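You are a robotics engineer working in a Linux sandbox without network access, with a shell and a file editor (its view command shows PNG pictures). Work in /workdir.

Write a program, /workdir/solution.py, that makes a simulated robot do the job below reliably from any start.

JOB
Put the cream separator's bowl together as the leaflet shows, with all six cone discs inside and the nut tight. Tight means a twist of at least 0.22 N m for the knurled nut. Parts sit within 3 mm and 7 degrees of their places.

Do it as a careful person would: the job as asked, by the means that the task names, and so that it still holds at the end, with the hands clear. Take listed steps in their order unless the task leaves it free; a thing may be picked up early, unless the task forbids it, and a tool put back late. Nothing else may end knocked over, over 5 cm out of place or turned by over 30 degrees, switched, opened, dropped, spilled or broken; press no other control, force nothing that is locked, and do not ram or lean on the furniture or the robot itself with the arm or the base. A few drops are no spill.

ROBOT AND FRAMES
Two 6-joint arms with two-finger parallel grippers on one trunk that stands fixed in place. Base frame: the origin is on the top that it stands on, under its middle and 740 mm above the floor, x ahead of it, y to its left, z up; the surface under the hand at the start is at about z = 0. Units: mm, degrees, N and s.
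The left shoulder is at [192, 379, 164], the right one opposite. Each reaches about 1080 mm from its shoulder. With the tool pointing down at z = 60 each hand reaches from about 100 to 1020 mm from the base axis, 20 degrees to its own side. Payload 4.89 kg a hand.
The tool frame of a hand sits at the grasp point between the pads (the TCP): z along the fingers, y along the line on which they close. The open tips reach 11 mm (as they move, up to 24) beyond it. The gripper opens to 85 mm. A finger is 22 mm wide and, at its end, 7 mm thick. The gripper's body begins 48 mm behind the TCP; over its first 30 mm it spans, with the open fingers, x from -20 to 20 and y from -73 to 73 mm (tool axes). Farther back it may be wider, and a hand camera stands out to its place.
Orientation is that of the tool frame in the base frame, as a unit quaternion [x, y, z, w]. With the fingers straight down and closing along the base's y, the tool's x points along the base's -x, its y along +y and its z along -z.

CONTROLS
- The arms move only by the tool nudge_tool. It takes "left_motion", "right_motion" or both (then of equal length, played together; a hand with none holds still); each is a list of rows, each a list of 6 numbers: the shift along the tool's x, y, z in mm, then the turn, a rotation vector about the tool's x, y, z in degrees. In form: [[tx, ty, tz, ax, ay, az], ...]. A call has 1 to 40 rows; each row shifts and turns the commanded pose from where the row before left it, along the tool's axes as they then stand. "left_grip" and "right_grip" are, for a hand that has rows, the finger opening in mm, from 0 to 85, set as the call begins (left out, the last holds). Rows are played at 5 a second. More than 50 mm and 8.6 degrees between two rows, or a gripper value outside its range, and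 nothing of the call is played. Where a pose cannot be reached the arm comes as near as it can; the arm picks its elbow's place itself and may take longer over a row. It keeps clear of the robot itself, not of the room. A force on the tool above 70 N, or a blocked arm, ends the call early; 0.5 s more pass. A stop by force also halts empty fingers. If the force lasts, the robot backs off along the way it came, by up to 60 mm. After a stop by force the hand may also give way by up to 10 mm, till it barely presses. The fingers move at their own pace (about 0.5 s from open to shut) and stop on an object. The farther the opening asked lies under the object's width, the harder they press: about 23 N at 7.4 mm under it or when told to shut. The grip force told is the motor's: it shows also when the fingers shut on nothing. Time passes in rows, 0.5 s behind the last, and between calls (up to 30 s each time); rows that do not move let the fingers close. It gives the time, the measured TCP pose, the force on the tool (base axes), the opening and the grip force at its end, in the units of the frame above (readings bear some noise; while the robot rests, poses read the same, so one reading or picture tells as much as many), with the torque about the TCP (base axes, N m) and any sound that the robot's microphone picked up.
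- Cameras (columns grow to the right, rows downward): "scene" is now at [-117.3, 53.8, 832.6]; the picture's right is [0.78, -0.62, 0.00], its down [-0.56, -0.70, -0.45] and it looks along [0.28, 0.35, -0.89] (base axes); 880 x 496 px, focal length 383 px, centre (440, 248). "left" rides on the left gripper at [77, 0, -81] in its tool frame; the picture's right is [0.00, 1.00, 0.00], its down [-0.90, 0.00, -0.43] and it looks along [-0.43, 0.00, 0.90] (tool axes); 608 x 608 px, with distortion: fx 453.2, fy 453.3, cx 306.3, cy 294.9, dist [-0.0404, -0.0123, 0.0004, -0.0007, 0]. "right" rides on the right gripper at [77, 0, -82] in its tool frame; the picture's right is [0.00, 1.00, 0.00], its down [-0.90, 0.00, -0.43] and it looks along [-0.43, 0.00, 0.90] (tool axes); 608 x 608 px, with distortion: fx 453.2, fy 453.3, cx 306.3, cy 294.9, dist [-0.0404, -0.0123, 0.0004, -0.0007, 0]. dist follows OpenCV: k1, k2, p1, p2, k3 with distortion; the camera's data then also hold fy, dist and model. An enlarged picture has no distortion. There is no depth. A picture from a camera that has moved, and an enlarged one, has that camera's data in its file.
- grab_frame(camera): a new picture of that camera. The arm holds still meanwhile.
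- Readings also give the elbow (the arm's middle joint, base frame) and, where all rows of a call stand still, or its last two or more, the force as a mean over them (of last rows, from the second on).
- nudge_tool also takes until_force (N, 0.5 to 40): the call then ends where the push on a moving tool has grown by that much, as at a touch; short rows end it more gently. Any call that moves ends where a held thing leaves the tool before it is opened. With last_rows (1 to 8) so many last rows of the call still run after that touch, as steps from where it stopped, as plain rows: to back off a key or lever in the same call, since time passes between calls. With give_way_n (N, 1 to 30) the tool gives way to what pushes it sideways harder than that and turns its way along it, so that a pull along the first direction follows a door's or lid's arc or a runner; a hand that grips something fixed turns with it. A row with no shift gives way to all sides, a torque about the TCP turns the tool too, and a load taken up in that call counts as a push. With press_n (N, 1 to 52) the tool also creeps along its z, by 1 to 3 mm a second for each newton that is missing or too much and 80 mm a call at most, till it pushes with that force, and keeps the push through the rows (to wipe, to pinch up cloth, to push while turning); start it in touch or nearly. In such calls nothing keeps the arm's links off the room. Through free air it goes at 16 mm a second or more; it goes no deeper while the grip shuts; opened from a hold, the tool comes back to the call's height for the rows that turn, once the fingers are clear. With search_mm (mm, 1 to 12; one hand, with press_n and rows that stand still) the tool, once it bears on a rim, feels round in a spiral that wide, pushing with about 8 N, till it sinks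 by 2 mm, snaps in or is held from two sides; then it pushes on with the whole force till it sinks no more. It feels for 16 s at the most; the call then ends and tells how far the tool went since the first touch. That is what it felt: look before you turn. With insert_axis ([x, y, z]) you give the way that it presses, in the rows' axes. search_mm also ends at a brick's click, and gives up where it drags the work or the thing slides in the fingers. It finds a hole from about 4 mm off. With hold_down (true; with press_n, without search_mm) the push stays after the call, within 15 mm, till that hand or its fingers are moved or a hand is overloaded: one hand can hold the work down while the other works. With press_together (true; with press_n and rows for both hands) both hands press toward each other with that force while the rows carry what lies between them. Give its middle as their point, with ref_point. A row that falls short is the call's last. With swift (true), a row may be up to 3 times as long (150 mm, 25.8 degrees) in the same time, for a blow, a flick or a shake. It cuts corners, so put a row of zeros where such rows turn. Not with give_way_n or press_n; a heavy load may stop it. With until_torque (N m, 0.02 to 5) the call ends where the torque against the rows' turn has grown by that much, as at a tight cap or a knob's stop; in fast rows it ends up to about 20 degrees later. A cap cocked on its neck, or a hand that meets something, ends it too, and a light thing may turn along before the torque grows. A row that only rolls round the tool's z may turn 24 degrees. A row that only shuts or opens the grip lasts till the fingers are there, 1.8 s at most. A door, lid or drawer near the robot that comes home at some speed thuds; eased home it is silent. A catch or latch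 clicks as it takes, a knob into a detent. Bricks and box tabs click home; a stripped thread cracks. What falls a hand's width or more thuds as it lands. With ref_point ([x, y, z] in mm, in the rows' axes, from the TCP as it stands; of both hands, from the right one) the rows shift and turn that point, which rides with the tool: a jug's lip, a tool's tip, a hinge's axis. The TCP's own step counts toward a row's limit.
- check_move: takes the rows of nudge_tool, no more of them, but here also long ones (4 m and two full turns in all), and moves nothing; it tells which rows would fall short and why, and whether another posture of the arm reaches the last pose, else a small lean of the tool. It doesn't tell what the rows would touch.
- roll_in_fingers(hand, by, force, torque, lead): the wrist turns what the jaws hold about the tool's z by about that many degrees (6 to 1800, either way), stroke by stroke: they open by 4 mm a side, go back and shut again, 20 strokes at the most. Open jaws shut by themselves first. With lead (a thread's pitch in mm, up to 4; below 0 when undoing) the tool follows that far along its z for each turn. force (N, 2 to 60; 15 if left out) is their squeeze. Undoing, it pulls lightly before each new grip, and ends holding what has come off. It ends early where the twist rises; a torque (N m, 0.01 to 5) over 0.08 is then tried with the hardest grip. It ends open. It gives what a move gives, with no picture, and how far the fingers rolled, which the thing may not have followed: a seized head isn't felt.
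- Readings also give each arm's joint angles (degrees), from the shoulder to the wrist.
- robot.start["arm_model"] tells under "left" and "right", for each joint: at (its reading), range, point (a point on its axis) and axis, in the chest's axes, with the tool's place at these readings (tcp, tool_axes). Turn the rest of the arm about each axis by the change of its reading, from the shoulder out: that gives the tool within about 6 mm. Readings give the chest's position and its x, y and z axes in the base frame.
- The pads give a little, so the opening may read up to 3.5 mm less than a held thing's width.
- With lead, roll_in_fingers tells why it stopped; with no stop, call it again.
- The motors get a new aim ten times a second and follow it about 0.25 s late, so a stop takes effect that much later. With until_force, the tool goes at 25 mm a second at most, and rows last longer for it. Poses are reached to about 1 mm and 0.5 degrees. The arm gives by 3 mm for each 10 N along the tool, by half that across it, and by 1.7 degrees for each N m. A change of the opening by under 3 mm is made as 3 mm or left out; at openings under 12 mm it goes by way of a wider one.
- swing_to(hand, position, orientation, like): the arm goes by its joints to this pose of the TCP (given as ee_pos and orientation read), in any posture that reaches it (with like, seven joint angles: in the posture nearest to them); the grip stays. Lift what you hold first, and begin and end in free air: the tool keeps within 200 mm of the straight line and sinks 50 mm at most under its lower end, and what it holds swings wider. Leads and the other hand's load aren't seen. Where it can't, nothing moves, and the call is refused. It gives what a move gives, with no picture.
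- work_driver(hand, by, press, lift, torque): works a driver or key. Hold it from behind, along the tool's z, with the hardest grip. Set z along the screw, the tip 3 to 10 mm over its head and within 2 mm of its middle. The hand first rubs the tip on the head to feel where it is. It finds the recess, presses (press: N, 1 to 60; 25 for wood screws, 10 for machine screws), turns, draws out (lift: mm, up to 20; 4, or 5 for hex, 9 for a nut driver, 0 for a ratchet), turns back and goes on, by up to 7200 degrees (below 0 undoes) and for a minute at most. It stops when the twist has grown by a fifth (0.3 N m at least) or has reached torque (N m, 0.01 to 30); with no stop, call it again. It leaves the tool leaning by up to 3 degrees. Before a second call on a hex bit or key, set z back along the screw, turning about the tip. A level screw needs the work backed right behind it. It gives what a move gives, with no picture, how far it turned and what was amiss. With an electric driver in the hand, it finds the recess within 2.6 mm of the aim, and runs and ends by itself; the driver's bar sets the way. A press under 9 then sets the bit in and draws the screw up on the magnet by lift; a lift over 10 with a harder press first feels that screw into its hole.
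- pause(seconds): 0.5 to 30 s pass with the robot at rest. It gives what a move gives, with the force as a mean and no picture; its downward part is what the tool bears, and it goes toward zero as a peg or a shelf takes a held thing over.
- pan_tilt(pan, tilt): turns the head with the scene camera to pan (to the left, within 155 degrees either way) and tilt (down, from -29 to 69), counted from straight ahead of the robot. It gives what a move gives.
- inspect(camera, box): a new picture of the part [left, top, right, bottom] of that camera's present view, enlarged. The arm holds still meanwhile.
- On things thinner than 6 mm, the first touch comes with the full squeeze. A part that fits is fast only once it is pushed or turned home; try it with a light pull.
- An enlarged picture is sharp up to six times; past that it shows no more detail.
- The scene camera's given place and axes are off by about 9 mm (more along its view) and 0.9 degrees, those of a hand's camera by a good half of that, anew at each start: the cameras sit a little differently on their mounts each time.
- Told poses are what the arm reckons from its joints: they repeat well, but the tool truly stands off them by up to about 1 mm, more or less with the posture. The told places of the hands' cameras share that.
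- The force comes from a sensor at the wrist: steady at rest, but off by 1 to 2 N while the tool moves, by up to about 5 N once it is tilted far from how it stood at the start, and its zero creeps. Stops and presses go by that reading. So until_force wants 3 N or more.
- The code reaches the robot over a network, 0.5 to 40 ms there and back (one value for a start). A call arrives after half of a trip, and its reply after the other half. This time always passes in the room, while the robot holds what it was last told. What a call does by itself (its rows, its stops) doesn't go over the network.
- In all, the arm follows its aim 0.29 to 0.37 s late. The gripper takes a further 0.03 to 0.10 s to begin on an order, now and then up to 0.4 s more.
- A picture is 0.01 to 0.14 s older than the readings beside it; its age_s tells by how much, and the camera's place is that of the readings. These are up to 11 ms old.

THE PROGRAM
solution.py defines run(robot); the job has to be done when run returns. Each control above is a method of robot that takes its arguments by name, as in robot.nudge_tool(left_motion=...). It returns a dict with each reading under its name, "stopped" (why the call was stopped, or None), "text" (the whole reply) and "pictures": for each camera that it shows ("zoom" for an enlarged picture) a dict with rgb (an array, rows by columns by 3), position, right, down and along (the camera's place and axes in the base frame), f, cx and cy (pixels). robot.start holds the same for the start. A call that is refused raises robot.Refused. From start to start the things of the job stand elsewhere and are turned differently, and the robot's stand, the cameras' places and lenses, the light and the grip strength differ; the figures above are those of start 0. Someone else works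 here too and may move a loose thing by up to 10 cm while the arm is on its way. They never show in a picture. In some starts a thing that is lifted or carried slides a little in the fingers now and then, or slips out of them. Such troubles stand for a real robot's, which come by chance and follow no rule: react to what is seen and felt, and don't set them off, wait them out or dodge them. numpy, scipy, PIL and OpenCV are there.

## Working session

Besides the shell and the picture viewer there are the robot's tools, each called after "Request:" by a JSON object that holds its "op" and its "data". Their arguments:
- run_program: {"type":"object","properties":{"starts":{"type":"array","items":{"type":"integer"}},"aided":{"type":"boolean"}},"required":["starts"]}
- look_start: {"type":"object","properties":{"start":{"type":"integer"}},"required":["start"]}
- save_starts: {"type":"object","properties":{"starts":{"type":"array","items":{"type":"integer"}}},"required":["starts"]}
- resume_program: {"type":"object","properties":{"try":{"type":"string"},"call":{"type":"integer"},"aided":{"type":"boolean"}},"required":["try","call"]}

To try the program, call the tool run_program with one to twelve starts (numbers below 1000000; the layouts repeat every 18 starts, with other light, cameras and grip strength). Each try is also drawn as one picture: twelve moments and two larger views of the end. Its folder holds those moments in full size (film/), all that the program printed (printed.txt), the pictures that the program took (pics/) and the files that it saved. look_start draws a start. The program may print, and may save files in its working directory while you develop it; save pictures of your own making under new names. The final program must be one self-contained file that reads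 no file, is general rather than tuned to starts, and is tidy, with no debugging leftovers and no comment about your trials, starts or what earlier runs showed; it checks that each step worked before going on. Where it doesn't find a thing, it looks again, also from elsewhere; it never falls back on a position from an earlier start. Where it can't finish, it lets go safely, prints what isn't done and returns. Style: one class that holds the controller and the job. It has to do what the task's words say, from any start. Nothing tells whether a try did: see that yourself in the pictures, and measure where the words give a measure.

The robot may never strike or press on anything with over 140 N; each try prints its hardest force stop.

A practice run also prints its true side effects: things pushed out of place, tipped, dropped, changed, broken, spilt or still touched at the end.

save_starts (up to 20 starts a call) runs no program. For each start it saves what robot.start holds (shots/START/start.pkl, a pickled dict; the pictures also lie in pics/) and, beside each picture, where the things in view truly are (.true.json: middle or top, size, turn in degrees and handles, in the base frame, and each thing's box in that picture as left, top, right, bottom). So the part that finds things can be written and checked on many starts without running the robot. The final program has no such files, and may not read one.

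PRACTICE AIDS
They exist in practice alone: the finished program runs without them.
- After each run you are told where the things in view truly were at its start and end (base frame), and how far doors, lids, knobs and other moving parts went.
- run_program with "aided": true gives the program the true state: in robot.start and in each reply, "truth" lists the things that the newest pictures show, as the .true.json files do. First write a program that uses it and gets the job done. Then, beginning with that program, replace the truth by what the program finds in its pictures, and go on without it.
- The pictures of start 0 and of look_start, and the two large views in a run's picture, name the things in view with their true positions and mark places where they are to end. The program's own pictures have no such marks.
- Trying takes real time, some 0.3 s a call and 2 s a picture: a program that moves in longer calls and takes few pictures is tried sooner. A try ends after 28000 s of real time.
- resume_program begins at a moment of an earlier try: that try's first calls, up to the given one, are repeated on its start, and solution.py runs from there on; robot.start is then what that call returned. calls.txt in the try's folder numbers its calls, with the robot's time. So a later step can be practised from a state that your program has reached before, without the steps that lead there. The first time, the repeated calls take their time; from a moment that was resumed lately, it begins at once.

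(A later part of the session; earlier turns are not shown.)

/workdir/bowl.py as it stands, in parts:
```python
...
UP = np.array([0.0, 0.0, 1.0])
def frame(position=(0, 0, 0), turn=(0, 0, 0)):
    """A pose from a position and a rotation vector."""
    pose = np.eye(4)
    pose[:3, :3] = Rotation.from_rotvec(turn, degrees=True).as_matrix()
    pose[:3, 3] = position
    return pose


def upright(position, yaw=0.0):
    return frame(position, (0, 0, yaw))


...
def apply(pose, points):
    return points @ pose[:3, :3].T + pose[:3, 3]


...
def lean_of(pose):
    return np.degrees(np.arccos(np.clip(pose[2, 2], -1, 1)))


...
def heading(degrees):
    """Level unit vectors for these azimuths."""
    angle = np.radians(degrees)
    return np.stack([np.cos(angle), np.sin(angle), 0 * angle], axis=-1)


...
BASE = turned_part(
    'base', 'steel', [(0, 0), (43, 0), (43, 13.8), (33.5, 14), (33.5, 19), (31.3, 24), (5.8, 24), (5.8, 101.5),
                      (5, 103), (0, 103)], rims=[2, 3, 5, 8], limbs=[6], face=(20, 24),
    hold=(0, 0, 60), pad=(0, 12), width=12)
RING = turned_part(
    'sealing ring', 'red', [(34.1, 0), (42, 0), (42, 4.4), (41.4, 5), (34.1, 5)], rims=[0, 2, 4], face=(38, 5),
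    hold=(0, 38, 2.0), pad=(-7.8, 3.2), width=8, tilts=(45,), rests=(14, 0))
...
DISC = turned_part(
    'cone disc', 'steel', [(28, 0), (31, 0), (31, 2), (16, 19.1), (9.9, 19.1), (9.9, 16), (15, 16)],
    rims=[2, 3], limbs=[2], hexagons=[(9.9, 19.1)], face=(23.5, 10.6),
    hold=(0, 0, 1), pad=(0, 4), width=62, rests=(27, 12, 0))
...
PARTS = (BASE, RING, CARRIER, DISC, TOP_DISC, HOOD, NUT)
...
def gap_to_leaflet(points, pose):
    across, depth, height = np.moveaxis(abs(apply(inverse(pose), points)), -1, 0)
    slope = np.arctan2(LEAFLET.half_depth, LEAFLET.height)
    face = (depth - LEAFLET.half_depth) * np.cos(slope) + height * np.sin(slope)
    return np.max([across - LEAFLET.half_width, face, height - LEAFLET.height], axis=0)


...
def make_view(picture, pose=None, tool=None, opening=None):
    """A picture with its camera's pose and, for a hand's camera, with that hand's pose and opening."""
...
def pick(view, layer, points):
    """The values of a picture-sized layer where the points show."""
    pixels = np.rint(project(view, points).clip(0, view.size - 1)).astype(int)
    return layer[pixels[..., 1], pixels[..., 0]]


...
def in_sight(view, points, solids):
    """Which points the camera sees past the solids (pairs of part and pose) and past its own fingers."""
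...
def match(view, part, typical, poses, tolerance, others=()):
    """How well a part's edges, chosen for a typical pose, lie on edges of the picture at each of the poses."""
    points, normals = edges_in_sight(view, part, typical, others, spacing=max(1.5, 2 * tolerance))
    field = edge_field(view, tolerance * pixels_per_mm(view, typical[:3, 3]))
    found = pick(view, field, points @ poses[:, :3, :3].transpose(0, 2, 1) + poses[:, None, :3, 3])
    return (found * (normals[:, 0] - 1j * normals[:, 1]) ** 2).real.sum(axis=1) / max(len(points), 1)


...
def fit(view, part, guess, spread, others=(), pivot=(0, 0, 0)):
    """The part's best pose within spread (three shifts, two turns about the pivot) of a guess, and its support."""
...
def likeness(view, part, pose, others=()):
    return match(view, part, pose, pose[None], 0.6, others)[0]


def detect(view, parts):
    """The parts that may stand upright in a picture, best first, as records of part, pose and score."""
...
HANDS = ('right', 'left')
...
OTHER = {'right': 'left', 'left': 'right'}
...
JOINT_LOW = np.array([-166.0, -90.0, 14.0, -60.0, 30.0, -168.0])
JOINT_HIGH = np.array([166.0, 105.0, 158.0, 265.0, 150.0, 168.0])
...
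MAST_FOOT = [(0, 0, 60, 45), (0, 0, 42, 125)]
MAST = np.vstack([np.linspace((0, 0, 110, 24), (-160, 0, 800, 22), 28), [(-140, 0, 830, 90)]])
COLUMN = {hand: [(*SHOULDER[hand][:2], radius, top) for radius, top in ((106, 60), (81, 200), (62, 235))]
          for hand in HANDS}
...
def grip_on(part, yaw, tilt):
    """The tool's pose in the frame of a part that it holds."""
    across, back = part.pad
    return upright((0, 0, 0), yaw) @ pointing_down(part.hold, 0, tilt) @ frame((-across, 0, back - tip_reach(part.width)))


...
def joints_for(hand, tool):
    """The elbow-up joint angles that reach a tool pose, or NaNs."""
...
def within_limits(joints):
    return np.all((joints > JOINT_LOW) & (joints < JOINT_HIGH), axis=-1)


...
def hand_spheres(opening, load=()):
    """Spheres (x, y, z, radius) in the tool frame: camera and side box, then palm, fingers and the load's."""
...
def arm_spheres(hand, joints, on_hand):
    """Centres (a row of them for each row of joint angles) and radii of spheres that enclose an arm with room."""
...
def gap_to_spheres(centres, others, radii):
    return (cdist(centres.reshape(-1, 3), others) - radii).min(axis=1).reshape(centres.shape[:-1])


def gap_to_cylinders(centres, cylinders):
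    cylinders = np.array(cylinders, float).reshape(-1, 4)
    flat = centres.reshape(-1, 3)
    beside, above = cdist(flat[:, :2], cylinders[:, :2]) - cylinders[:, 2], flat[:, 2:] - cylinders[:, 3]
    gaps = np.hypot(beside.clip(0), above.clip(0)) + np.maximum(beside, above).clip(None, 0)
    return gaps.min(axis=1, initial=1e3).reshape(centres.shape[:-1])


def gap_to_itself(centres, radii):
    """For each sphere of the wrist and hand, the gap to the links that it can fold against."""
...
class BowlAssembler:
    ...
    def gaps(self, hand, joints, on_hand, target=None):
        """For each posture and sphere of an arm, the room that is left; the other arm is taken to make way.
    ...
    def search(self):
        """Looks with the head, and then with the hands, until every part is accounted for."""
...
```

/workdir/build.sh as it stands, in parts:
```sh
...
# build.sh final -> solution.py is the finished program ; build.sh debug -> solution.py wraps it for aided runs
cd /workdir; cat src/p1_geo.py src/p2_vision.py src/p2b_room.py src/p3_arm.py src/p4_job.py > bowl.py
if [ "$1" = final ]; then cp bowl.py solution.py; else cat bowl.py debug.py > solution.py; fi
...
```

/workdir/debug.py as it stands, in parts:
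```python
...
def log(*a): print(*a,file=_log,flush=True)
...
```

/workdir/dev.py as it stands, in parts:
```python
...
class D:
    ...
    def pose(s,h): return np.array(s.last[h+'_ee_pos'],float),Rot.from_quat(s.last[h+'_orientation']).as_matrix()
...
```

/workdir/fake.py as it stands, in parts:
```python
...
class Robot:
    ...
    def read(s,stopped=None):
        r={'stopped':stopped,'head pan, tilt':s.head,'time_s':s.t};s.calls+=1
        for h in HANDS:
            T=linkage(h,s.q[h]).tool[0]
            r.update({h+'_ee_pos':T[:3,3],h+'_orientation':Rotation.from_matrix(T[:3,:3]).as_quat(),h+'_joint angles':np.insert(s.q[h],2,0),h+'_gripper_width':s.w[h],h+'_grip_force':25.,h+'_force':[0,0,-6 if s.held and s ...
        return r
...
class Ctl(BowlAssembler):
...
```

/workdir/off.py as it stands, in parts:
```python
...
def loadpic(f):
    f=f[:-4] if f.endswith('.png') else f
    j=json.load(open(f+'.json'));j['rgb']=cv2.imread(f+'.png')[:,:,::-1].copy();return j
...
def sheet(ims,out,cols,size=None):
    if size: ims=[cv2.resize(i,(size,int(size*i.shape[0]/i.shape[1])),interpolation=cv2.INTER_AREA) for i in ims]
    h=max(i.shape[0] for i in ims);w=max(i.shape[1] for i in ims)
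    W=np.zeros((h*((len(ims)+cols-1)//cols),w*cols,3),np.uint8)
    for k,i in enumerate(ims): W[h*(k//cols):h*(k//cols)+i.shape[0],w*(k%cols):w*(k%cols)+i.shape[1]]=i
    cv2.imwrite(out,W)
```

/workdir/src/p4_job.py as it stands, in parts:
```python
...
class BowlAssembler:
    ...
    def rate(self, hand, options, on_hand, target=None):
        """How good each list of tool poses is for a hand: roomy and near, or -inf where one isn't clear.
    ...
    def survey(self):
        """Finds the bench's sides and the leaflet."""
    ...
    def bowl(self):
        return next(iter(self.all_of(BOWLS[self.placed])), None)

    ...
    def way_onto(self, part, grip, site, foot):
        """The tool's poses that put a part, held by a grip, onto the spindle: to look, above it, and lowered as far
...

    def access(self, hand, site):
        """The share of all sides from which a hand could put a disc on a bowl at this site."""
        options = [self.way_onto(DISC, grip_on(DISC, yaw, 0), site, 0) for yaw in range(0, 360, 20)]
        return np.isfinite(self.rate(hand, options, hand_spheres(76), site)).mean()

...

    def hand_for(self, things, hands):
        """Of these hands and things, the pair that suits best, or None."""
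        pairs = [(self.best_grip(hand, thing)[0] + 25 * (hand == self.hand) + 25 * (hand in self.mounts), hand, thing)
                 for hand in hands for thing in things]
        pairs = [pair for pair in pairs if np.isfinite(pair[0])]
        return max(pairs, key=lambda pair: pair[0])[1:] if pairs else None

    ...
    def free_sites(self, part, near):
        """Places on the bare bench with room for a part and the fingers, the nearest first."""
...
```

```bash
cd /workdir && cat > stats.py <<'E'
import re,sys,glob,numpy as np
np.set_printoptions(precision=1,suppress=True,linewidth=200)
rows={}
for f in sorted(sum((glob.glob(f'runs/{a}*/log.txt') for a in sys.argv[1:]),[])):
    load=None;rel=[]
    for l in open(f):
        m=re.search(r'err \[([^\]]*)\]',l)
        if l.startswith('LOAD') and m: load=(re.search(r'\] ([a-z ]+) \[',l).group(1),np.array(m.group(1).split(),float))
        elif l.startswith('BOWL') and m and load:
            e=np.array(m.group(1).split(),float);rows.setdefault(load[0],[]).append(np.r_[load[1],e,np.hypot(*(load[1]-e)[:2])]);rel.append(rows[load[0]][-1][-1]);load=None
        elif l.startswith(('  #','STEP')): load=None
    print(f,np.array(rel))
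for k,v in rows.items():
    v=np.array(v);print(k,len(v),'load rms',np.sqrt((v[:,:3]**2).mean(0)),'mean z',v[:,2].mean().round(1),'bowl rms',np.sqrt((v[:,3:5]**2).mean(0)),'rel rms %.2f max %.1f'%(np.sqrt((v[:,6]**2).mean()),v[:,6].max()))
E
python3 stats.py 028; for s in 217 219 220 221 224 225 230 232; do echo $s $(grep "press_n" runs/028_start$s/log.txt | sed 's/.*press_n.: \([0-9.]\{1,4\}\).*Tz \([^ ]*\) w \([^ ]*\) \([^ ]*\).*/p\1 T\2 w\3 g\4 |/'); done
```

```text
runs/028_start217/log.txt [1.3 1.1 1.2 0.8 0.4 0.4 1.4 0.2 0.6 1.  0.3 0.4 0.2 0.7 1.2]
runs/028_start219/log.txt [0.9 0.9 2.4 0.3 0.1 0.9 0.4 0.5 0.8 0.6 0.2 0.6]
runs/028_start220/log.txt [1.  0.5 0.1 0.6 0.4 0.5 0.2 0.7 0.1 0.2 0.2 0.2]
runs/028_start221/log.txt [0.3 0.2 0.4 1.1 0.5 0.5 0.5 0.4 0.5 0.5 0.1 0.4 0.1]
runs/028_start222/log.txt []
runs/028_start223/log.txt []
runs/028_start224/log.txt [0.4 0.4 0.5 0.8 0.4 0.1 0.9 1.1 1.5 0.9 0.5 0.6]
runs/028_start225/log.txt [0.8 0.4 0.1 0.6 0.4 0.4 0.4 0.3 0.7 1.1 0.6 0.5 0.4]
runs/028_start228/log.txt []
runs/028_start230/log.txt [1.  0.2 0.7 0.8 0.3 0.4 0.5 0.3 0.6 0.6 0.8 0.5 0.1]
runs/028_start232/log.txt [0.6 0.9 0.5 0.9 0.8 0.4 0.6 0.5 0.9 0.6 2.2 1.5 0.7 0.7]
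runs/028_start233/log.txt []
sealing ring 9 load rms [0.2 0.7 0.7] mean z -0.5 bowl rms [0.6 0.8] rel rms 0.81 max 1.3
disc carrier 9 load rms [0.6 0.6 0.7] mean z -0.3 bowl rms [0.3 0.7] rel rms 0.76 max 1.2
cone disc 57 load rms [0.6 0.5 0.7] mean z -0.2 bowl rms [0.6 0.7] rel rms 0.70 max 2.4
top disc 9 load rms [0.5 0.5 0.9] mean z -0.2 bowl rms [0.4 0.3] rel rms 0.66 max 1.1
hood 12 load rms [0.5 0.7 0.7] mean z -0.2 bowl rms [0.6 0.9] rel rms 0.92 max 2.2
nut 8 load rms [0.5 0.7 0.7] mean z -0.2 bowl rms [0.5 0.6] rel rms 0.60 max 1.2
217 p5 T0.03 w34.1 g22.3 | p5 T0.02 w34.1 g23.0 | p12.5 T0.32 w31.7 g22.9 | p14.2 T0.36 w31.7 g23.1 |
219 p5 T0.05 w31.3 g30.6 | p18 T0.4 w31.5 g37.1 | p18 T0.44 w31.5 g36.8 |
220 p5 T0.04 w31.5 g21.1 | p11.3 T0.22 w31.5 g20.3 | p12.6 T0.24 w31.5 g20.6 | p13.9 T0.31 w31.5 g20.7 | p10.3 T0.31 w31.5 g20.9 |
221 p5 T0.05 w33.8 g30.7 | p17.1 T0.33 w31.7 g30.4 | p18 T0.37 w31.7 g31.0 |
224 p5 T0.02 w31.2 g37.2 | p18 T0.34 w31.6 g37.5 | p18 T0.43 w31.6 g37.6 |
225 p5 T0.05 w33.2 g28.1 | p16.6 T0.08 w31.2 g30.1 | p18 T0.32 w31.5 g29.9 | p18 T0.35 w31.5 g30.0 |
230 p5 T0.05 w31.6 g32.5 | p18 T0.39 w31.6 g32.6 | p18 T0.42 w31.6 g32.8 |
232 p5 T0.02 w31.7 g32.4 | p17.9 T0.42 w31.7 g32.8 | p18 T0.42 w31.7 g32.9 |
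```

```bash
cd /workdir && cat lib.py off.py | head -60; grep -c crack runs/028_*/log.txt | tr '\n' ' '; ls runs/028_start217/pics | sed -n 75,85p; grep -l "LOCATE cone disc \[344.5" runs/028_*/log.txt; grep -B6 "LOCATE cone disc \[344.5" runs/028_*/log.txt | cut -c1-200
```

```text
for f in ('p1_geo','p2_vision','p2b_room','p3_arm'): exec(compile(open(f'/workdir/src/{f}.py').read(),f,'exec'))
KEY=dict(base=BASE,ring=RING,carrier=CARRIER,disc=DISC,top=TOP_DISC,hood=HOOD,nut=NUT)
np.set_printoptions(precision=2,suppress=True,linewidth=200)
def draw(view,part,pose,others=(),img=None,col=(0,255,0),r=18):
    if img is None: img=view.image.clip(0,255).astype(np.uint8)[:,:,::-1].copy()
    P,N=edges_in_sight(view,part,pose,others)
    for u in project(view,apply(pose,P)): cv2.circle(img,tuple(np.rint(u*16).astype(int).tolist()),r,col,-1,cv2.LINE_AA,4)
    return img
TN={'separator bowl base':BASE,'sealing ring':RING,'disc carrier':CARRIER,'cone disc':DISC,'top disc':TOP_DISC,'bowl hood':HOOD,'knurled nut':NUT}
def truths(tr): return [(TN[t['name']],np.array([*t['centre'][:2],t['foot_top_z'][0]]),t) for t in tr if t['name'] in TN]
import json,glob,cv2,numpy as np
np.set_printoptions(precision=2,suppress=True,linewidth=200)
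def loadpic(f):
    f=f[:-4] if f.endswith('.png') else f
    j=json.load(open(f+'.json'));j['rgb']=cv2.imread(f+'.png')[:,:,::-1].copy();return j
def draw(V,view,body,pose,others=(),img=None,col=(0,255,0)):
    if img is None: img=view.image.clip(0,255).astype(np.uint8)[:,:,::-1].copy()
    P,N=V.edges_in_sight(view,body,pose,others)
    for u in V.project(view,V.apply(pose,P)): cv2.circle(img,tuple(np.rint(u*16).astype(int).tolist()),18,col,-1,cv2.LINE_AA,4)
    return img
def sheet(ims,out,cols,size=None):
    if size: ims=[cv2.resize(i,(size,int(size*i.shape[0]/i.shape[1])),interpolation=cv2.INTER_AREA) for i in ims]
    h=max(i.shape[0] for i in ims);w=max(i.shape[1] for i in ims)
    W=np.zeros((h*((len(ims)+cols-1)//cols),w*cols,3),np.uint8)
    for k,i in enumerate(ims): W[h*(k//cols):h*(k//cols)+i.shape[0],w*(k%cols):w*(k%cols)+i.shape[1]]=i
    cv2.imwrite(out,W)
runs/028_start217/log.txt:0 runs/028_start219/log.txt:0 runs/028_start220/log.txt:0 runs/028_start221/log.txt:0 runs/028_start222/log.txt:0 runs/028_start223/log.txt:0 runs/028_start224/log.txt:0 runs/028_start225/log.txt:0 runs/028_start228/log.txt:0 runs/028_start230/log.txt:0 runs/028_start232/log.txt:0 runs/028_start233/log.txt:0 131_zoom.json
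131_zoom.png
137_zoom.json
137_zoom.png
140_zoom.json
140_zoom.png
147_zoom.json
147_zoom.png
150_zoom.json
150_zoom.png
152_zoom.json
runs/028_start217/log.txt
runs/028_start217/log.txt-STEP 5 cone disc call 98
runs/028_start217/log.txt-TAKE left cone disc [345.5 383.8  27. ]
runs/028_start217/log.txt-  #99 t217.6 (3) l rows10  [345.1, 384.0, 149.7] [-20. -30. 141. 111.  90.  69.] F [0.2, -0.3, -0.3] Tz 0.0 w 77.3 0.1  
runs/028_start217/log.txt-  #100 pic33 (1) left 
runs/028_start217/log.txt-      fit cone disc [344.5 383.9  14.5] lean 7.8 sup 0.42 like 0.66
runs/028_start217/log.txt-      fit cone disc [345.  385.7  12. ] lean 0.0 sup 0.32 like 0.48
runs/028_start217/log.txt:LOCATE cone disc [344.5 383.9  14.5] lean 7.8 yaw -17.2 | err [ -0.1   3.1 -12. ] tilt 0 dyaw -2.2
```

```bash
cd /workdir && cat > /tmp/t.py <<'E'
import sys;sys.path.insert(0,'/workdir')
exec(open('/workdir/lib.py').read())
from off import loadpic,sheet
ims=[]
for n in (100,116):
    p=loadpic(f'/workdir/runs/028_start217/pics/{n:03d}_zoom');v=make_view(p)
    v.pose=v.pose@frame((2,2,3.2),(-.18,.21,.2))
    img=None
    for t in detect(v,[DISC])[:8]:
        free,s=fit(v,DISC,t.pose,(3,3,6,10,10),pivot=DISC.height/2*UP)
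        print(n,t.pose[:3,3],round(t.score,2),free[:3,3],round(lean_of(free),1),round(s,2),round(likeness(v,DISC,free),2))
    ims.append(v.image.clip(0,255).astype(np.uint8)[:,:,::-1].copy())
sheet(ims,'/tmp/a.png',2)
E
python3 /tmp/t.py
```

```text
Traceback (most recent call last):
  File "/tmp/t.py", line 6, in <module>
    p=loadpic(f'/workdir/runs/028_start217/pics/{n:03d}_zoom');v=make_view(p)
  File "/workdir/off.py", line 5, in loadpic
    j=json.load(open(f+'.json'));j['rgb']=cv2.imread(f+'.png')[:,:,::-1].copy();return j
                ~~~~^^^^^^^^^^^
FileNotFoundError: [Errno 2] No such file or directory: '/workdir/runs/028_start217/pics/100_zoom.json'
```

View /tmp/a.png

```text
The path /tmp/a.png does not exist. Please provide a valid path.
```

```bash
cd /workdir && ls runs/028_start217/pics/*.png | xargs -n1 basename | tr '\n' ' '; cat runs/028_start217/pics/131_zoom.json | head -c 600
```

```text
000_left.png 000_right.png 000_scene.png 002_scene.png 004_scene.png 006_scene.png 007_zoom.png 008_zoom.png 010_zoom.png 013_zoom.png 014_zoom.png 017_zoom.png 019_zoom.png 022_zoom.png 026_zoom.png 029_zoom.png 031_zoom.png 034_zoom.png 036_zoom.png 040_zoom.png 042_zoom.png 045_zoom.png 054_zoom.png 061_zoom.png 064_zoom.png 071_zoom.png 077_zoom.png 084_zoom.png 087_zoom.png 094_zoom.png 096_zoom.png 103_zoom.png 106_zoom.png 113_zoom.png 119_zoom.png 122_zoom.png 129_zoom.png 131_zoom.png 137_zoom.png 140_zoom.png 147_zoom.png 150_zoom.png 152_zoom.png 159_zoom.png 161_zoom.png 168_zoom.png 174_zoom.png 176_zoom.png 183_zoom.png 190_zoom.png 192_zoom.png 199_zoom.png 205_zoom.png 207_zoom.png 214_zoom.png 220_zoom.png 223_zoom.png 230_zoom.png 232_zoom.png 240_zoom.png 250_zoom.png 338_zoom.png {"position": [319.1, 195.3, 223.1], "right": [-0.8047, 0.5934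, 0.02], "down": [0.5545, 0.7389, 0.3828], "along": [0.2124, 0.3192, -0.9236], "f": 428.6, "cx": 305.7, "cy": 294.5, "age_s": 0.053}
```

```bash
cd /workdir && cat >> off.py <<'E'
def pic(run,n): return loadpic(sorted(glob.glob(f'/workdir/runs/{run}/pics/*.png'))[n+2])
E
sed -i "s/from off import loadpic,sheet/from off import pic,sheet/; s/for n in (100,116)/for n in (33,37)/; s/p=loadpic(f[^)]*)/p=pic('028_start217',n)/" /tmp/t.py; python3 /tmp/t.py
```

```text
33 [412.54 451.48  27.  ] 0.71 [412.51 451.69  26.64] 0.5 0.79 0.72
33 [417.29 464.11  12.  ] 0.43 [412.5  451.65  26.66] 0.6 0.8 0.73
33 [346.81 389.73   0.  ] 0.37 [344.59 384.76  14.82] 7.9 0.43 0.66
33 [421.09 470.42   0.  ] 0.3 [415.27 464.84   7.83] 7.1 0.44 0.59
37 [480.47 519.15  27.  ] 0.64 [480.42 519.18  26.91] 0.4 0.79 0.67
37 [488.35 542.46   0.  ] 0.4 [486.48 540.36   2.74] 2.4 0.35 0.45
37 [484.79 531.96  12.  ] 0.39 [480.42 519.19  26.9 ] 0.4 0.78 0.67
37 [414.46 460.46   0.  ] 0.33 [415.22 454.31  11.16] 7.1 0.38 0.66
```

View /tmp/a.png

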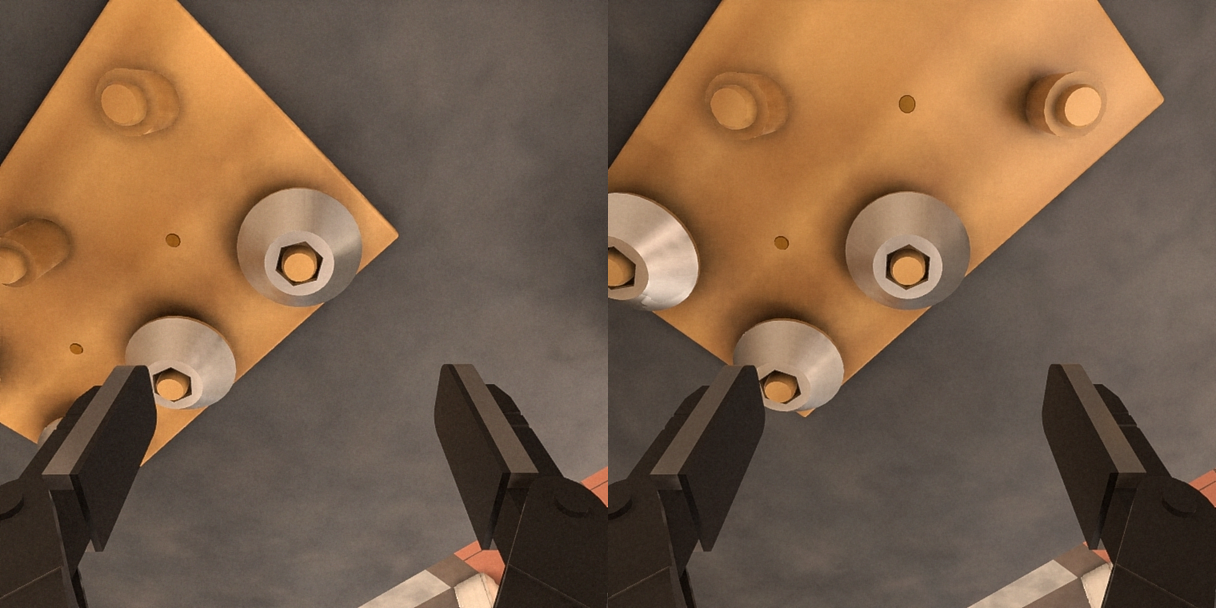

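```bash
cd /workdir && cat > /tmp/t.py <<'E'
import sys,re,glob;sys.path.insert(0,'/workdir')
exec(open('/workdir/lib.py').read())
from off import pic,sheet
P={p.name:p for p in PARTS};out={}
for f in sorted(glob.glob('/workdir/runs/02[58]_*/log.txt')):
    run=f.split('/')[-2];res={}
    for l in open(f):
        m=re.search(r'pic(\d+) \(\d+\) (left|right)',l)
        if m: n=int(m.group(1));hand=m.group(2)
        m=re.match(r'LOCATE ([a-z ]+) \[([^\]]*)\].*yaw ([-0-9.]+) \| err \[([^\]]*)\]',l)
        if m:
            part=P[m.group(1)];pos=np.array(m.group(2).split(),float)-np.array(m.group(4).split(),float)
            v=make_view(pic(run,n));pose=fit(v,part,upright(pos),(9,9,0,0,0))[0]
            pts=apply(pose,part.face[0]*heading(np.arange(0,360,15))+part.face[1]*UP);pts=pts[in_sight(v,pts,[(part,pose)])]
            c=np.median(pick(v,v.smooth,pts),axis=0);fing=np.median(v.smooth[560:600,20:90].reshape(-1,3),axis=0)
            res.setdefault(part.name,[]).append((c[0]/c[2],c[0]/c[1]))
    print(run,' '.join(f'{k.split()[0][:4]} {np.min(x,0)[0]:.2f}-{np.max(x,0)[0]:.2f}/{np.min(x,0)[1]:.2f}-{np.max(x,0)[1]:.2f}' for k,x in sorted(res.items())),flush=True)
E
python3 /tmp/t.py
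```

```text
025_start198 base 1.12-1.28/1.08-1.15 cone 1.25-1.61/1.12-1.21 disc 3.77-3.77/1.43-1.43 hood 0.97-0.97/0.99-0.99 nut 2.69-2.69/1.18-1.18 seal 3.22-3.22/2.56-2.56 top 0.45-0.45/0.67-0.67
025_start199 base 1.14-1.38/1.07-1.18 cone 1.12-1.44/1.03-1.20 disc 4.49-4.49/1.51-1.51 hood 1.35-1.35/1.16-1.16 nut 5.10-5.10/1.41-1.41 seal 3.44-3.44/2.64-2.64 top 0.55-0.55/0.73-0.73
025_start200 cone 1.08-1.48/1.01-1.22 disc 3.88-4.91/1.31-1.50 hood 1.10-1.10/1.05-1.05 nut 3.82-3.82/1.26-1.26 seal 3.19-3.19/2.57-2.57 top 0.39-0.39/0.61-0.61
025_start202 base 1.00-1.28/1.00-1.14 cone 1.20-1.46/1.06-1.20 disc 4.58-6.37/1.39-1.51 hood 1.28-1.28/1.13-1.13 nut 2.58-6.25/1.07-1.52 seal 3.51-3.51/2.74-2.74 top 0.41-0.43/0.63-0.66
025_start208 base 0.99-1.32/1.00-1.15 cone 1.21-1.40/1.09-1.15 disc 4.81-5.42/1.42-1.45 hood 1.41-1.41/1.18-1.18 nut 1.22-1.22/1.00-1.00 seal 3.71-3.71/2.82-2.82 top 0.43-0.43/0.66-0.66
025_start211 base 1.12-1.26/1.02-1.11 cone 1.10-1.41/1.04-1.18 disc 4.75-5.82/1.30-1.49 seal 2.83-2.83/2.36-2.36
028_start217 base 1.03-1.50/1.00-1.26 cone 1.37-1.66/1.15-1.27 disc 5.27-5.27/1.63-1.63 hood 1.68-1.68/1.31-1.31 nut 5.75-5.84/1.54-1.54 seal 4.02-4.02/2.93-2.93 top 0.63-0.63/0.81-0.81
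028_start219 base 1.02-1.43/1.01-1.18 cone 1.34-1.66/1.15-1.23 disc 5.15-5.15/1.40-1.40 hood 1.23-1.23/1.10-1.10 nut 1.35-6.43/1.02-1.50 seal 3.26-3.26/2.49-2.49 top 0.43-0.49/0.61-0.68
028_start220 base 0.98-1.16/0.98-1.06 cone 1.27-1.61/1.10-1.26 disc 5.59-7.25/1.41-1.47 hood 0.99-1.38/1.00-1.16 nut 7.45-7.45/1.49-1.49 seal 3.42-3.42/2.61-2.61 top 0.42-0.42/0.63-0.63
028_start221 base 1.00-1.18/1.00-1.10 cone 1.14-1.41/1.04-1.15 disc 4.03-4.03/1.33-1.33 hood 1.07-1.07/1.04-1.04 nut 5.96-5.96/1.48-1.48 seal 3.17-3.17/2.55-2.55 top 0.37-0.48/0.57-0.70
028_start222 
028_start223 
028_start224 base 1.01-1.26/1.00-1.13 cone 1.21-1.50/1.09-1.22 disc 3.83-3.83/1.41-1.41 hood 1.00-1.18/1.00-1.10 nut 2.23-2.23/1.11-1.11 seal 3.19-3.19/2.56-2.56 top 0.43-0.43/0.68-0.68
028_start225 base 1.00-1.29/1.00-1.13 cone 1.25-1.44/1.09-1.16 disc 4.79-4.79/1.39-1.39 hood 1.44-1.44/1.21-1.21 nut 4.83-4.83/1.39-1.39 seal 3.39-3.39/2.64-2.64 top 0.46-0.46/0.69-0.69
028_start228 
028_start230 base 1.00-1.18/1.00-1.08 cone 1.16-1.45/1.04-1.16 disc 4.50-4.66/1.35-1.42 hood 1.00-1.32/1.00-1.14 nut 4.49-4.49/1.34-1.34 seal 3.06-3.06/2.49-2.49 top 0.45-0.45/0.66-0.66
028_start232 base 1.05-1.05/1.04-1.04 cone 1.09-1.44/1.01-1.20 disc 4.36-4.76/1.34-1.41 hood 0.98-1.23/0.99-1.13 nut 3.90-3.90/1.31-1.31 seal 3.13-3.20/2.57-2.57 top 0.42-0.42/0.65-0.65
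028_start233 base 1.04-1.04/1.02-1.02 seal 2.62-3.61/2.28-2.88 top 0.36-0.38/0.58-0.61
```

```bash
cd /workdir && python3 - <<'E'
p='src/p4_job.py';s=open(p).read()
old=s[s.index("    def access(self, hand, site):"):s.index("    def hand_for(self, things, hands):")]
new='''    def access(self, hand, site, part=DISC):
        """The share of all sides from which a hand could put such a part on a bowl at this site."""
        options = [self.way_onto(part, grip_on(part, 0, part.tilts[0]), site @ upright((0, 0, 0), yaw), 0)
                   for yaw in range(0, 360, 20)]
        return np.isfinite(self.rate(hand, options, hand_spheres(part.width + 14), site)).mean()

    def serving_hands(self, part):
        return [hand for hand in HANDS if self.access(hand, self.bowl.pose, part) > (0.1 if part is RING else 0.3)]

'''
s=s.replace(old,new);open(p,'w').write(s)
E
cat > /tmp/t.py <<'E'
import sys;sys.argv=['x'];__name__='y'
exec(open('/workdir/fake.py').read())
for L in (17,16,8,4):
    R=Robot(L,0);R.err=np.zeros(3);c=R.ctl=Ctl(R);c.log=[];c.survey()
    c.things=[Record(part=o.part,pose=o.pose,score=2) for o in R.obj if o.part is not BASE]
    print('L',L,[(o.part.name[:6],o.pose[:2,3]) for o in R.obj if o.part is not DISC],c.leaflet[:2,3])
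    sites=c.free_sites(BASE,R.base.pose)
    M={}
    for s in sites: M[(int(s[0,3]),int(s[1,3]))]=''.join(str(min(9,int(10*c.access(h,s,p)+.5))) for p in(DISC,RING) for h in ('left','right'))
    for x in range(440,40,-20):
        if any(k[0]==x for k in M): print('%4d'%x,' '.join(M.get((x,y),'    ') for y in range(440,-280,-20)))
    print('    ',' '.join('%4d'%y for y in range(440,-280,-20)))
E
python3 /tmp/t.py
```

```text
L 17 [('base', array([157., 283.])), ('disc c', array([248., 217.])), ('top di', array([101., 137.])), ('sealin', array([212.,  85.])), ('hood', array([131., -62.])), ('nut', array([-26., 105.]))] [445. -38.]
 340                                                                            9031                                                                                                    
 220 0020                                                                                                                                                                           0000
 200 0011 0010                                                                                                                                                            0000 0000 0011
 180 0001 0000 0001 0011 0011 0011 0021 0222 0731                                                                                                                    0010 2010 0011 0011
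 160 0000 0000 0000 0000 0000 0011 0012 0021 0322 0831                                                                                                          2210 3010 4010 0011 0011
 140 0000 0000 0000 0000 0000 0000 0000 0010 0021 0431 0931                                                                                                     4401 5000 8010 9011 0001
 120      0000 0000 0000 0000 0000 0000 0010 0020 0421 0732                                                                                                     7700 9010 9010 7010 0011
 100           0000 0000 0000 0000 0000 0000 0010 0221 0721                                                                                                     9011 9010 9010 7010 2011
  80                0000 0000 0000 0000 0000 0010 0120 0621                                              0021                                              8900 8001 9011 9011 6010 1011
  60                     0000 0000 0000 0000 0010 0110 0620                                              0021 0000                                    0900 7811 7010 8011 9011 6010 1012
      440  420  400  380  360  340  320  300  280  260  240  220  200  180  160  140  120  100   80   60   40   20    0  -20  -40  -60  -80 -100 -120 -140 -160 -180 -200 -220 -240 -260
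L 16 [('disc c', array([152., 313.])), ('top di', array([289., 287.])), ('sealin', array([247., 120.])), ('hood', array([181., -74.])), ('nut', array([ 15., 278.])), ('base', array([232., 420.]))] [521.  65.]
 400                                                                                                                                                                           0001 0001
 380                                                                                                                                                                      0011 0001 0011
 360                                                             9031 9031                                                                                           0010 0010 0011 0010
 340                                                                                                                                                            0010 0210 0310 0410 0510
 320                                                                                                                                                            0210 0310 0510 0710 0610
 300                                                                                                                                                       1111 0321 0610 0910 0810 0820
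 280                                                                                                                                                  1111 3300 7711 0811 0910 0910 0910
 260                                                                                                                                                       4410 8810 0911 0921 0921 0921
 240                                                                                                                                                            9910 9910 0921 0911 0021
 220 0020 0020 0120 0122                                                                                                                                        9910 9910 9921 0012 0011
 200 0010 0010 0011                                                                                                                                             9910 9911 9011 0012 0022
 180 0001 0001                                                                                                                                                  9911 9811 9011 9022 0022
 160 0000 0000                                              0931                                                                                                9911 9011 9022 9022 8012
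 140 0000 0000                                              0932 0932                                    9923                                                   9811 9011 9022 9022 4012
 120      0000 0000                                         0931 0932 8933 9933 9943 9933 9933 9934 8834 7732 7721                                         9911 9811 9011 9012 7012 4012
 100           0000                                         0931 0932 0932 9933 9844 9844 9733 8733 3333 1132 0031 1110                                    9921 9011 9012 9012 7012 2012
  80                0000                                    0922 0933 0832 9833 9743 9744 8644 3232 0032 0032 0021 0020 0010 0010                7910 7911 8921 8022 9012 9012 6012 1012
  60                     0000                                    0822 0733 9733 9033 8034 3034 0033 0032 0032 0021 0011 0020 0020 0021 0010 0301 0811 0921 7922 7022 8022 9013 6012 1012
      440  420  400  380  360  340  320  300  280  260  240  220  200  180  160  140  120  100   80   60   40   20    0  -20  -40  -60  -80 -100 -120 -140 -160 -180 -200 -220 -240 -260
L 8 [('top di', array([-26., 193.])), ('sealin', array([247., 120.])), ('hood', array([118., 227.])), ('nut', array([278., 246.])), ('disc c', array([282., 492.])), ('base', array([200., 370.]))] [542. 121.]
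 400                                                                                                                                                            0011 0011               
 380                                                                                                                                                       0011 0011 0011 0011          
 360                                                                                                                                                  0011 0011 0011 0010 0020 0011     
 340                                                                                                                                             0011 0021 0011 0010 0020 0010 0010 0020
 320                                                                                                                                        0111 0211 0011 0021 0010 0010 0010 0010 0010
 300                                                                                                                                   2211 2211 0311 0411 0021 0011 0010 0010 0010 0010
 280                                                                                                                         0011 2211 3411 6511 0611 0611 0611 0611 0011 0010 0011 0010
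 260                                                                                                                    1111 2311 4411 7811 9911 9811 0711 0611 0721 0621 0621 0611 0511
 240                                                                                                                    3422 4521 8811 9921 9911 9911 0911 0811 0821 0721 0721 0611 9011
 220      0020 0120 0121 0320 0431 0720                                                                                 7722 9822 9922 9921 9931 9911 9911 0911 0921 0921 0821 9011 9011
 200 0010 0010 0010 0010 0020 0120 0320 0621                                                                       9922 9932 9932 9922 9922 9921 9922 9922 0911 0922 0911 9022 9011 9011
 180 0000 0000 0000 0010 0010 0010 0020                                                                            9933 9922 9922 9921 9922 9911 9922 9922 0912 0922 9822 9022 9022 9012
 160 0000 0000 0000 0000 0000 0011                                                                            9923 9932 9932 9922 9931 9931 9922 9912 9912 9912 9922 9022 9022 9022 8012
 140 0000 0000 0000 0000 0000 0000                                                                       9923 9932 9923 9931 9931 9931 9921 9922 9922 9912 9912 9812 9012 9012 9012 4012
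 120      0000 0000 0000 0000 0000                                                   9922 9932 9933 8833 7722 7732 5521 7731 7731 8831 9921 9921 9922 9922 9922 9822 9011 9011 7011 4012
 100           0000 0000 0000 0000                                                   9822 9732 8732 3332 1132 0031 1130 0020 1121 3321 7821 7921 8911 8911 9922 9022 9012 9011 7011 2011
  80                0000 0000 0000                                                   9722 8632 3232 0032 0042 0021 0021 0021 0020 0020 2320 6810 7911 7911 8911 8012 9012 9012 6012 1012
  60                     0000 0000 0000                                              8022 3033 0032 0032 0032 0021 0011 0020 0020 0021 0020 0310 0710 0821 7711 7011 8012 9012 6012 1012
      440  420  400  380  360  340  320  300  280  260  240  220  200  180  160  140  120  100   80   60   40   20    0  -20  -40  -60  -80 -100 -120 -140 -160 -180 -200 -220 -240 -260
L 4 [('base', array([140., 316.])), ('disc c', array([352., 157.])), ('top di', array([129.,  10.])), ('sealin', array([247., 118.])), ('hood', array([ 81., 112.])), ('nut', array([297., 205.]))] [545.  75.]
 400                                                                                                                                                                 0011               
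 380                                                                                                                                                            0011 0021 0011          
 360                                                                                                                                                            0021 0020 0020 0011     
 340                                                                                                                                                       1011 0020 0020 0020 0020 0020
 320                                                                                                                                                  1011 3021 4020 0020 0010 0020 0020
 300                                                                                                                                                  4221 4221 8021 9021 0021 0021 0021
 280                                                                                                                                             4411 6421 7411 9621 9621 0021 0021 0021
 260                                         0931                                                                                           7722 7821 8721 9721 9721 9622 9621 0621 0521
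 240                                    0931 0931                                                                       9933                9921 9921 9921 9821 9822 9722 9722 9622 0021
 220 0021 0021 0121 0122 0321 0431 0731 0931 0931 0931                                                                  9933 9933      9922 9931 9921 9921 9921 9922 9922 9922 9012 9022
 200 0011 0011 0011 0011 0021 0122 0321 0632 0931 0931 0931                                                                       9933 9933 9922 9921 9921 9922 9932 9922 9022 9012 9022
 180 0001 0001 0001 0010 0011 0011 0021 0222 0732 0932 0931                                                                            9932 9922 9922 9921 9922 9922 9822 9022 9022 9022
 160 0000 0000 0000 0001 0001 0011 0012 0021 0322 0832 0932 0932                                                                       9932 9922 9922 9922 9922 9922 9022 9022 9022 8022
 140 0000 0000 0000 0000 0000 0001 0000 0011 0021 0431 0932 0932 0932                                                                       9922 9922 9923 9922 9822 9022 9022 9022 4012
 120      0000 0000 0000 0000 0000 0001 0011 0021 0421 0732 0932                                                                            9922 9932 9922 9922 9822 9022 9012 7012 4012
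 100           0000 0000 0000 0000 0000 0001 0011 0222 0722 0922                                                                       7831 7921 8922 8922 9922 9022 9022 9012 7012 2012
  80                0000 0000 0000 0000 0000 0011 0121 0622 0922                                                                       2331 6821 7931 7921 8922 8023 9023 9022 6022 1012
  60                     0000 0000 0000 0000 0010 0111 0611 0912                                                                  0031 0030 0320 0731 0821 7722 7022 8022 9022 6022 1012
      440  420  400  380  360  340  320  300  280  260  240  220  200  180  160  140  120  100   80   60   40   20    0  -20  -40  -60  -80 -100 -120 -140 -160 -180 -200 -220 -240 -260
```

```bash
cd /workdir && cat > /tmp/t.py <<'E'
import sys;sys.argv=['x'];__name__='y'
exec(open('/workdir/fake.py').read())
def why(c,hand,tool,on_hand,target):
    q=joints_for(hand,tool)
    if not np.isfinite(q).all(): return 'reach'
    if not within_limits(q): return 'J%d'%np.flatnonzero((q<=JOINT_LOW)|(q>=JOINT_HIGH))[0]
    g=c.gaps(hand,q[None],on_hand,target)[0]
    if g.min()>0: return 'ok'
    i=g.argmin();ce,r=arm_spheres(hand,q[None],on_hand)
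    k={'self':gap_to_itself(ce,r),'leaf':gap_to_leaflet(ce,c.leaflet)-32,'mast':gap_to_spheres(ce,MAST[:,:3],MAST[:,3])-6,'col':gap_to_cylinders(ce,COLUMN[hand])-25,'ocol':gap_to_cylinders(ce,COLUMN[OTHER[hand]]+MAST_FOOT)-6}
    for n,v in k.items():
        if abs(v[0,i]-r[i]-g[i])<1e-6: return f'{n}{i}({g[i]:.0f})'
    return f'part/wall{i}({g[i]:.0f})'
for L,xy in ((16,(140,180)),(17,(80,-160)),(17,(157,283))):
    R=Robot(L,0);R.err=np.zeros(3);c=R.ctl=Ctl(R);c.log=[];c.survey()
    c.things=[Record(part=o.part,pose=o.pose,score=2) for o in R.obj if o.part is not BASE]
    site=upright((*xy,0));print(L,xy)
    for yaw in range(0,360,20):
        way=c.way_onto(RING,grip_on(RING,0,45),site@upright((0,0,0),yaw),0)
        print(yaw,[[why(c,h,t,hand_spheres(22),site) for t in way] for h in HANDS])
E
python3 /tmp/t.py | tr -d "'"
```

```text
16 (140, 180)
0 [[ok, ok, leaf24(-2)], [ok, ok, ok]]
20 [[ok, ok, ok], [ok, self50(-26), self38(-21)]]
40 [[ok, ok, ok], [self49(-38), self51(-76), J2]]
60 [[reach, ok, ok], [self46(-86), self40(-97), J2]]
80 [[reach, mast12(-2), ocol34(-34)], [reach, reach, reach]]
100 [[reach, ok, ocol32(-51)], [reach, reach, reach]]
120 [[mast12(-36), ok, ocol32(-21)], [reach, reach, reach]]
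140 [[ok, self38(-5), self38(-5)], [J2, J2, J2]]
160 [[self38(-11), self38(-9), self38(-9)], [ok, J2, J2]]
180 [[mast26(-28), mast29(-64), mast29(-51)], [self38(-6), ok, ok]]
200 [[mast26(-36), mast30(-64), mast30(-71)], [self38(-11), self38(-3), self38(-3)]]
220 [[mast35(-56), mast30(-26), mast31(-44)], [mast31(-76), self38(-11), mast33(-30)]]
240 [[J5, J5, J5], [mast28(-6), self38(-2), self38(-2)]]
260 [[ok, ok, ok], [ok, ok, ok]]
280 [[ok, ok, ok], [ok, ok, ok]]
300 [[ok, leaf23(-21), leaf23(-22)], [ok, ok, ok]]
320 [[leaf23(-14), leaf24(-31), leaf24(-71)], [ok, ok, ok]]
340 [[ok, leaf24(-1), leaf24(-44)], [ok, ok, ok]]
17 (80, -160)
0 [[leaf35(-60), leaf32(-12), leaf33(-47)], [leaf35(-60), leaf32(-12), leaf33(-47)]]
20 [[ok, ok, leaf23(-56)], [ok, ok, part/wall40(-9)]]
40 [[ok, ok, leaf24(-57)], [ok, ok, part/wall40(-19)]]
60 [[ok, ok, leaf24(-11)], [ok, ok, part/wall40(-10)]]
80 [[ok, ok, ocol36(-10)], [ok, ok, ocol36(-10)]]
100 [[mast37(-37), mast32(-21), mast32(-44)], [J5, J5, J5]]
120 [[mast27(-65), mast33(-70), mast33(-54)], [mast37(-50), mast31(-71), mast33(-54)]]
140 [[mast26(-12), mast33(-2), ok], [mast23(-23), mast27(-68), mast26(-66)]]
160 [[ok, self38(-11), self38(-11)], [mast22(-72), mast27(-38), mast26(-39)]]
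180 [[self38(-11), part/wall15(-44), J2], [mast20(-44), ok, mast21(-1)]]
200 [[part/wall15(-101), J2, J2], [mast19(-13), self38(-11), self38(-11)]]
220 [[J2, J2, reach], [mast13(-0), self38(-3), self38(-3)]]
240 [[reach, reach, reach], [mast12(-51), ok, ocol32(-33)]]
260 [[reach, reach, reach], [J2, ok, ocol33(-49)]]
280 [[reach, reach, reach], [mast12(-35), ok, leaf24(-48)]]
300 [[self46(-83), self47(-43), J2], [part/wall33(-8), ok, leaf23(-59)]]
320 [[part/wall24(-31), leaf32(-5), leaf32(-5)], [leaf52(-7), leaf32(-5), leaf23(-61)]]
340 [[leaf36(-61), leaf35(-37), leaf33(-64)], [leaf36(-61), leaf35(-37), leaf33(-64)]]
17 (157, 283)
0 [[ok, ok, ok], [ok, self44(-20), self38(-17)]]
20 [[reach, ok, ocol50(-8)], [ok, self49(-59), self38(-59)]]
40 [[reach, reach, ocol51(-20)], [self49(-17), self51(-104), J2]]
60 [[reach, reach, reach], [self50(-70), self40(-99), J2]]
80 [[reach, reach, reach], [self47(-80), reach, reach]]
100 [[reach, reach, ocol36(-84)], [J0, reach, reach]]
120 [[reach, mast12(-55), ocol35(-82)], [reach, reach, reach]]
140 [[mast13(-59), ocol36(-17), ocol35(-52)], [J2, reach, reach]]
160 [[self38(-11), self38(-9), self38(-9)], [col47(-29), J2, J1]]
180 [[ok, ok, ok], [self38(-8), J2, J2]]
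200 [[mast27(-24), mast29(-6), mast29(-9)], [self38(-11), ok, J2]]
220 [[mast30(-71), mast29(-15), ocol29(-38)], [mast33(-17), self38(-8), self38(-8)]]
240 [[J5, J5, J5], [ok, self38(-11), self38(-11)]]
260 [[leaf24(-43), J5, J5], [ok, self38(-1), self38(-1)]]
280 [[leaf24(-81), leaf24(-11), leaf24(-44)], [ok, ok, ok]]
300 [[leaf23(-58), leaf24(-14), leaf24(-48)], [ok, ok, ok]]
320 [[leaf23(-25), ok, leaf24(-28)], [ok, ok, ok]]
340 [[ok, ok, ok], [ok, ok, col49(-1)]]
```

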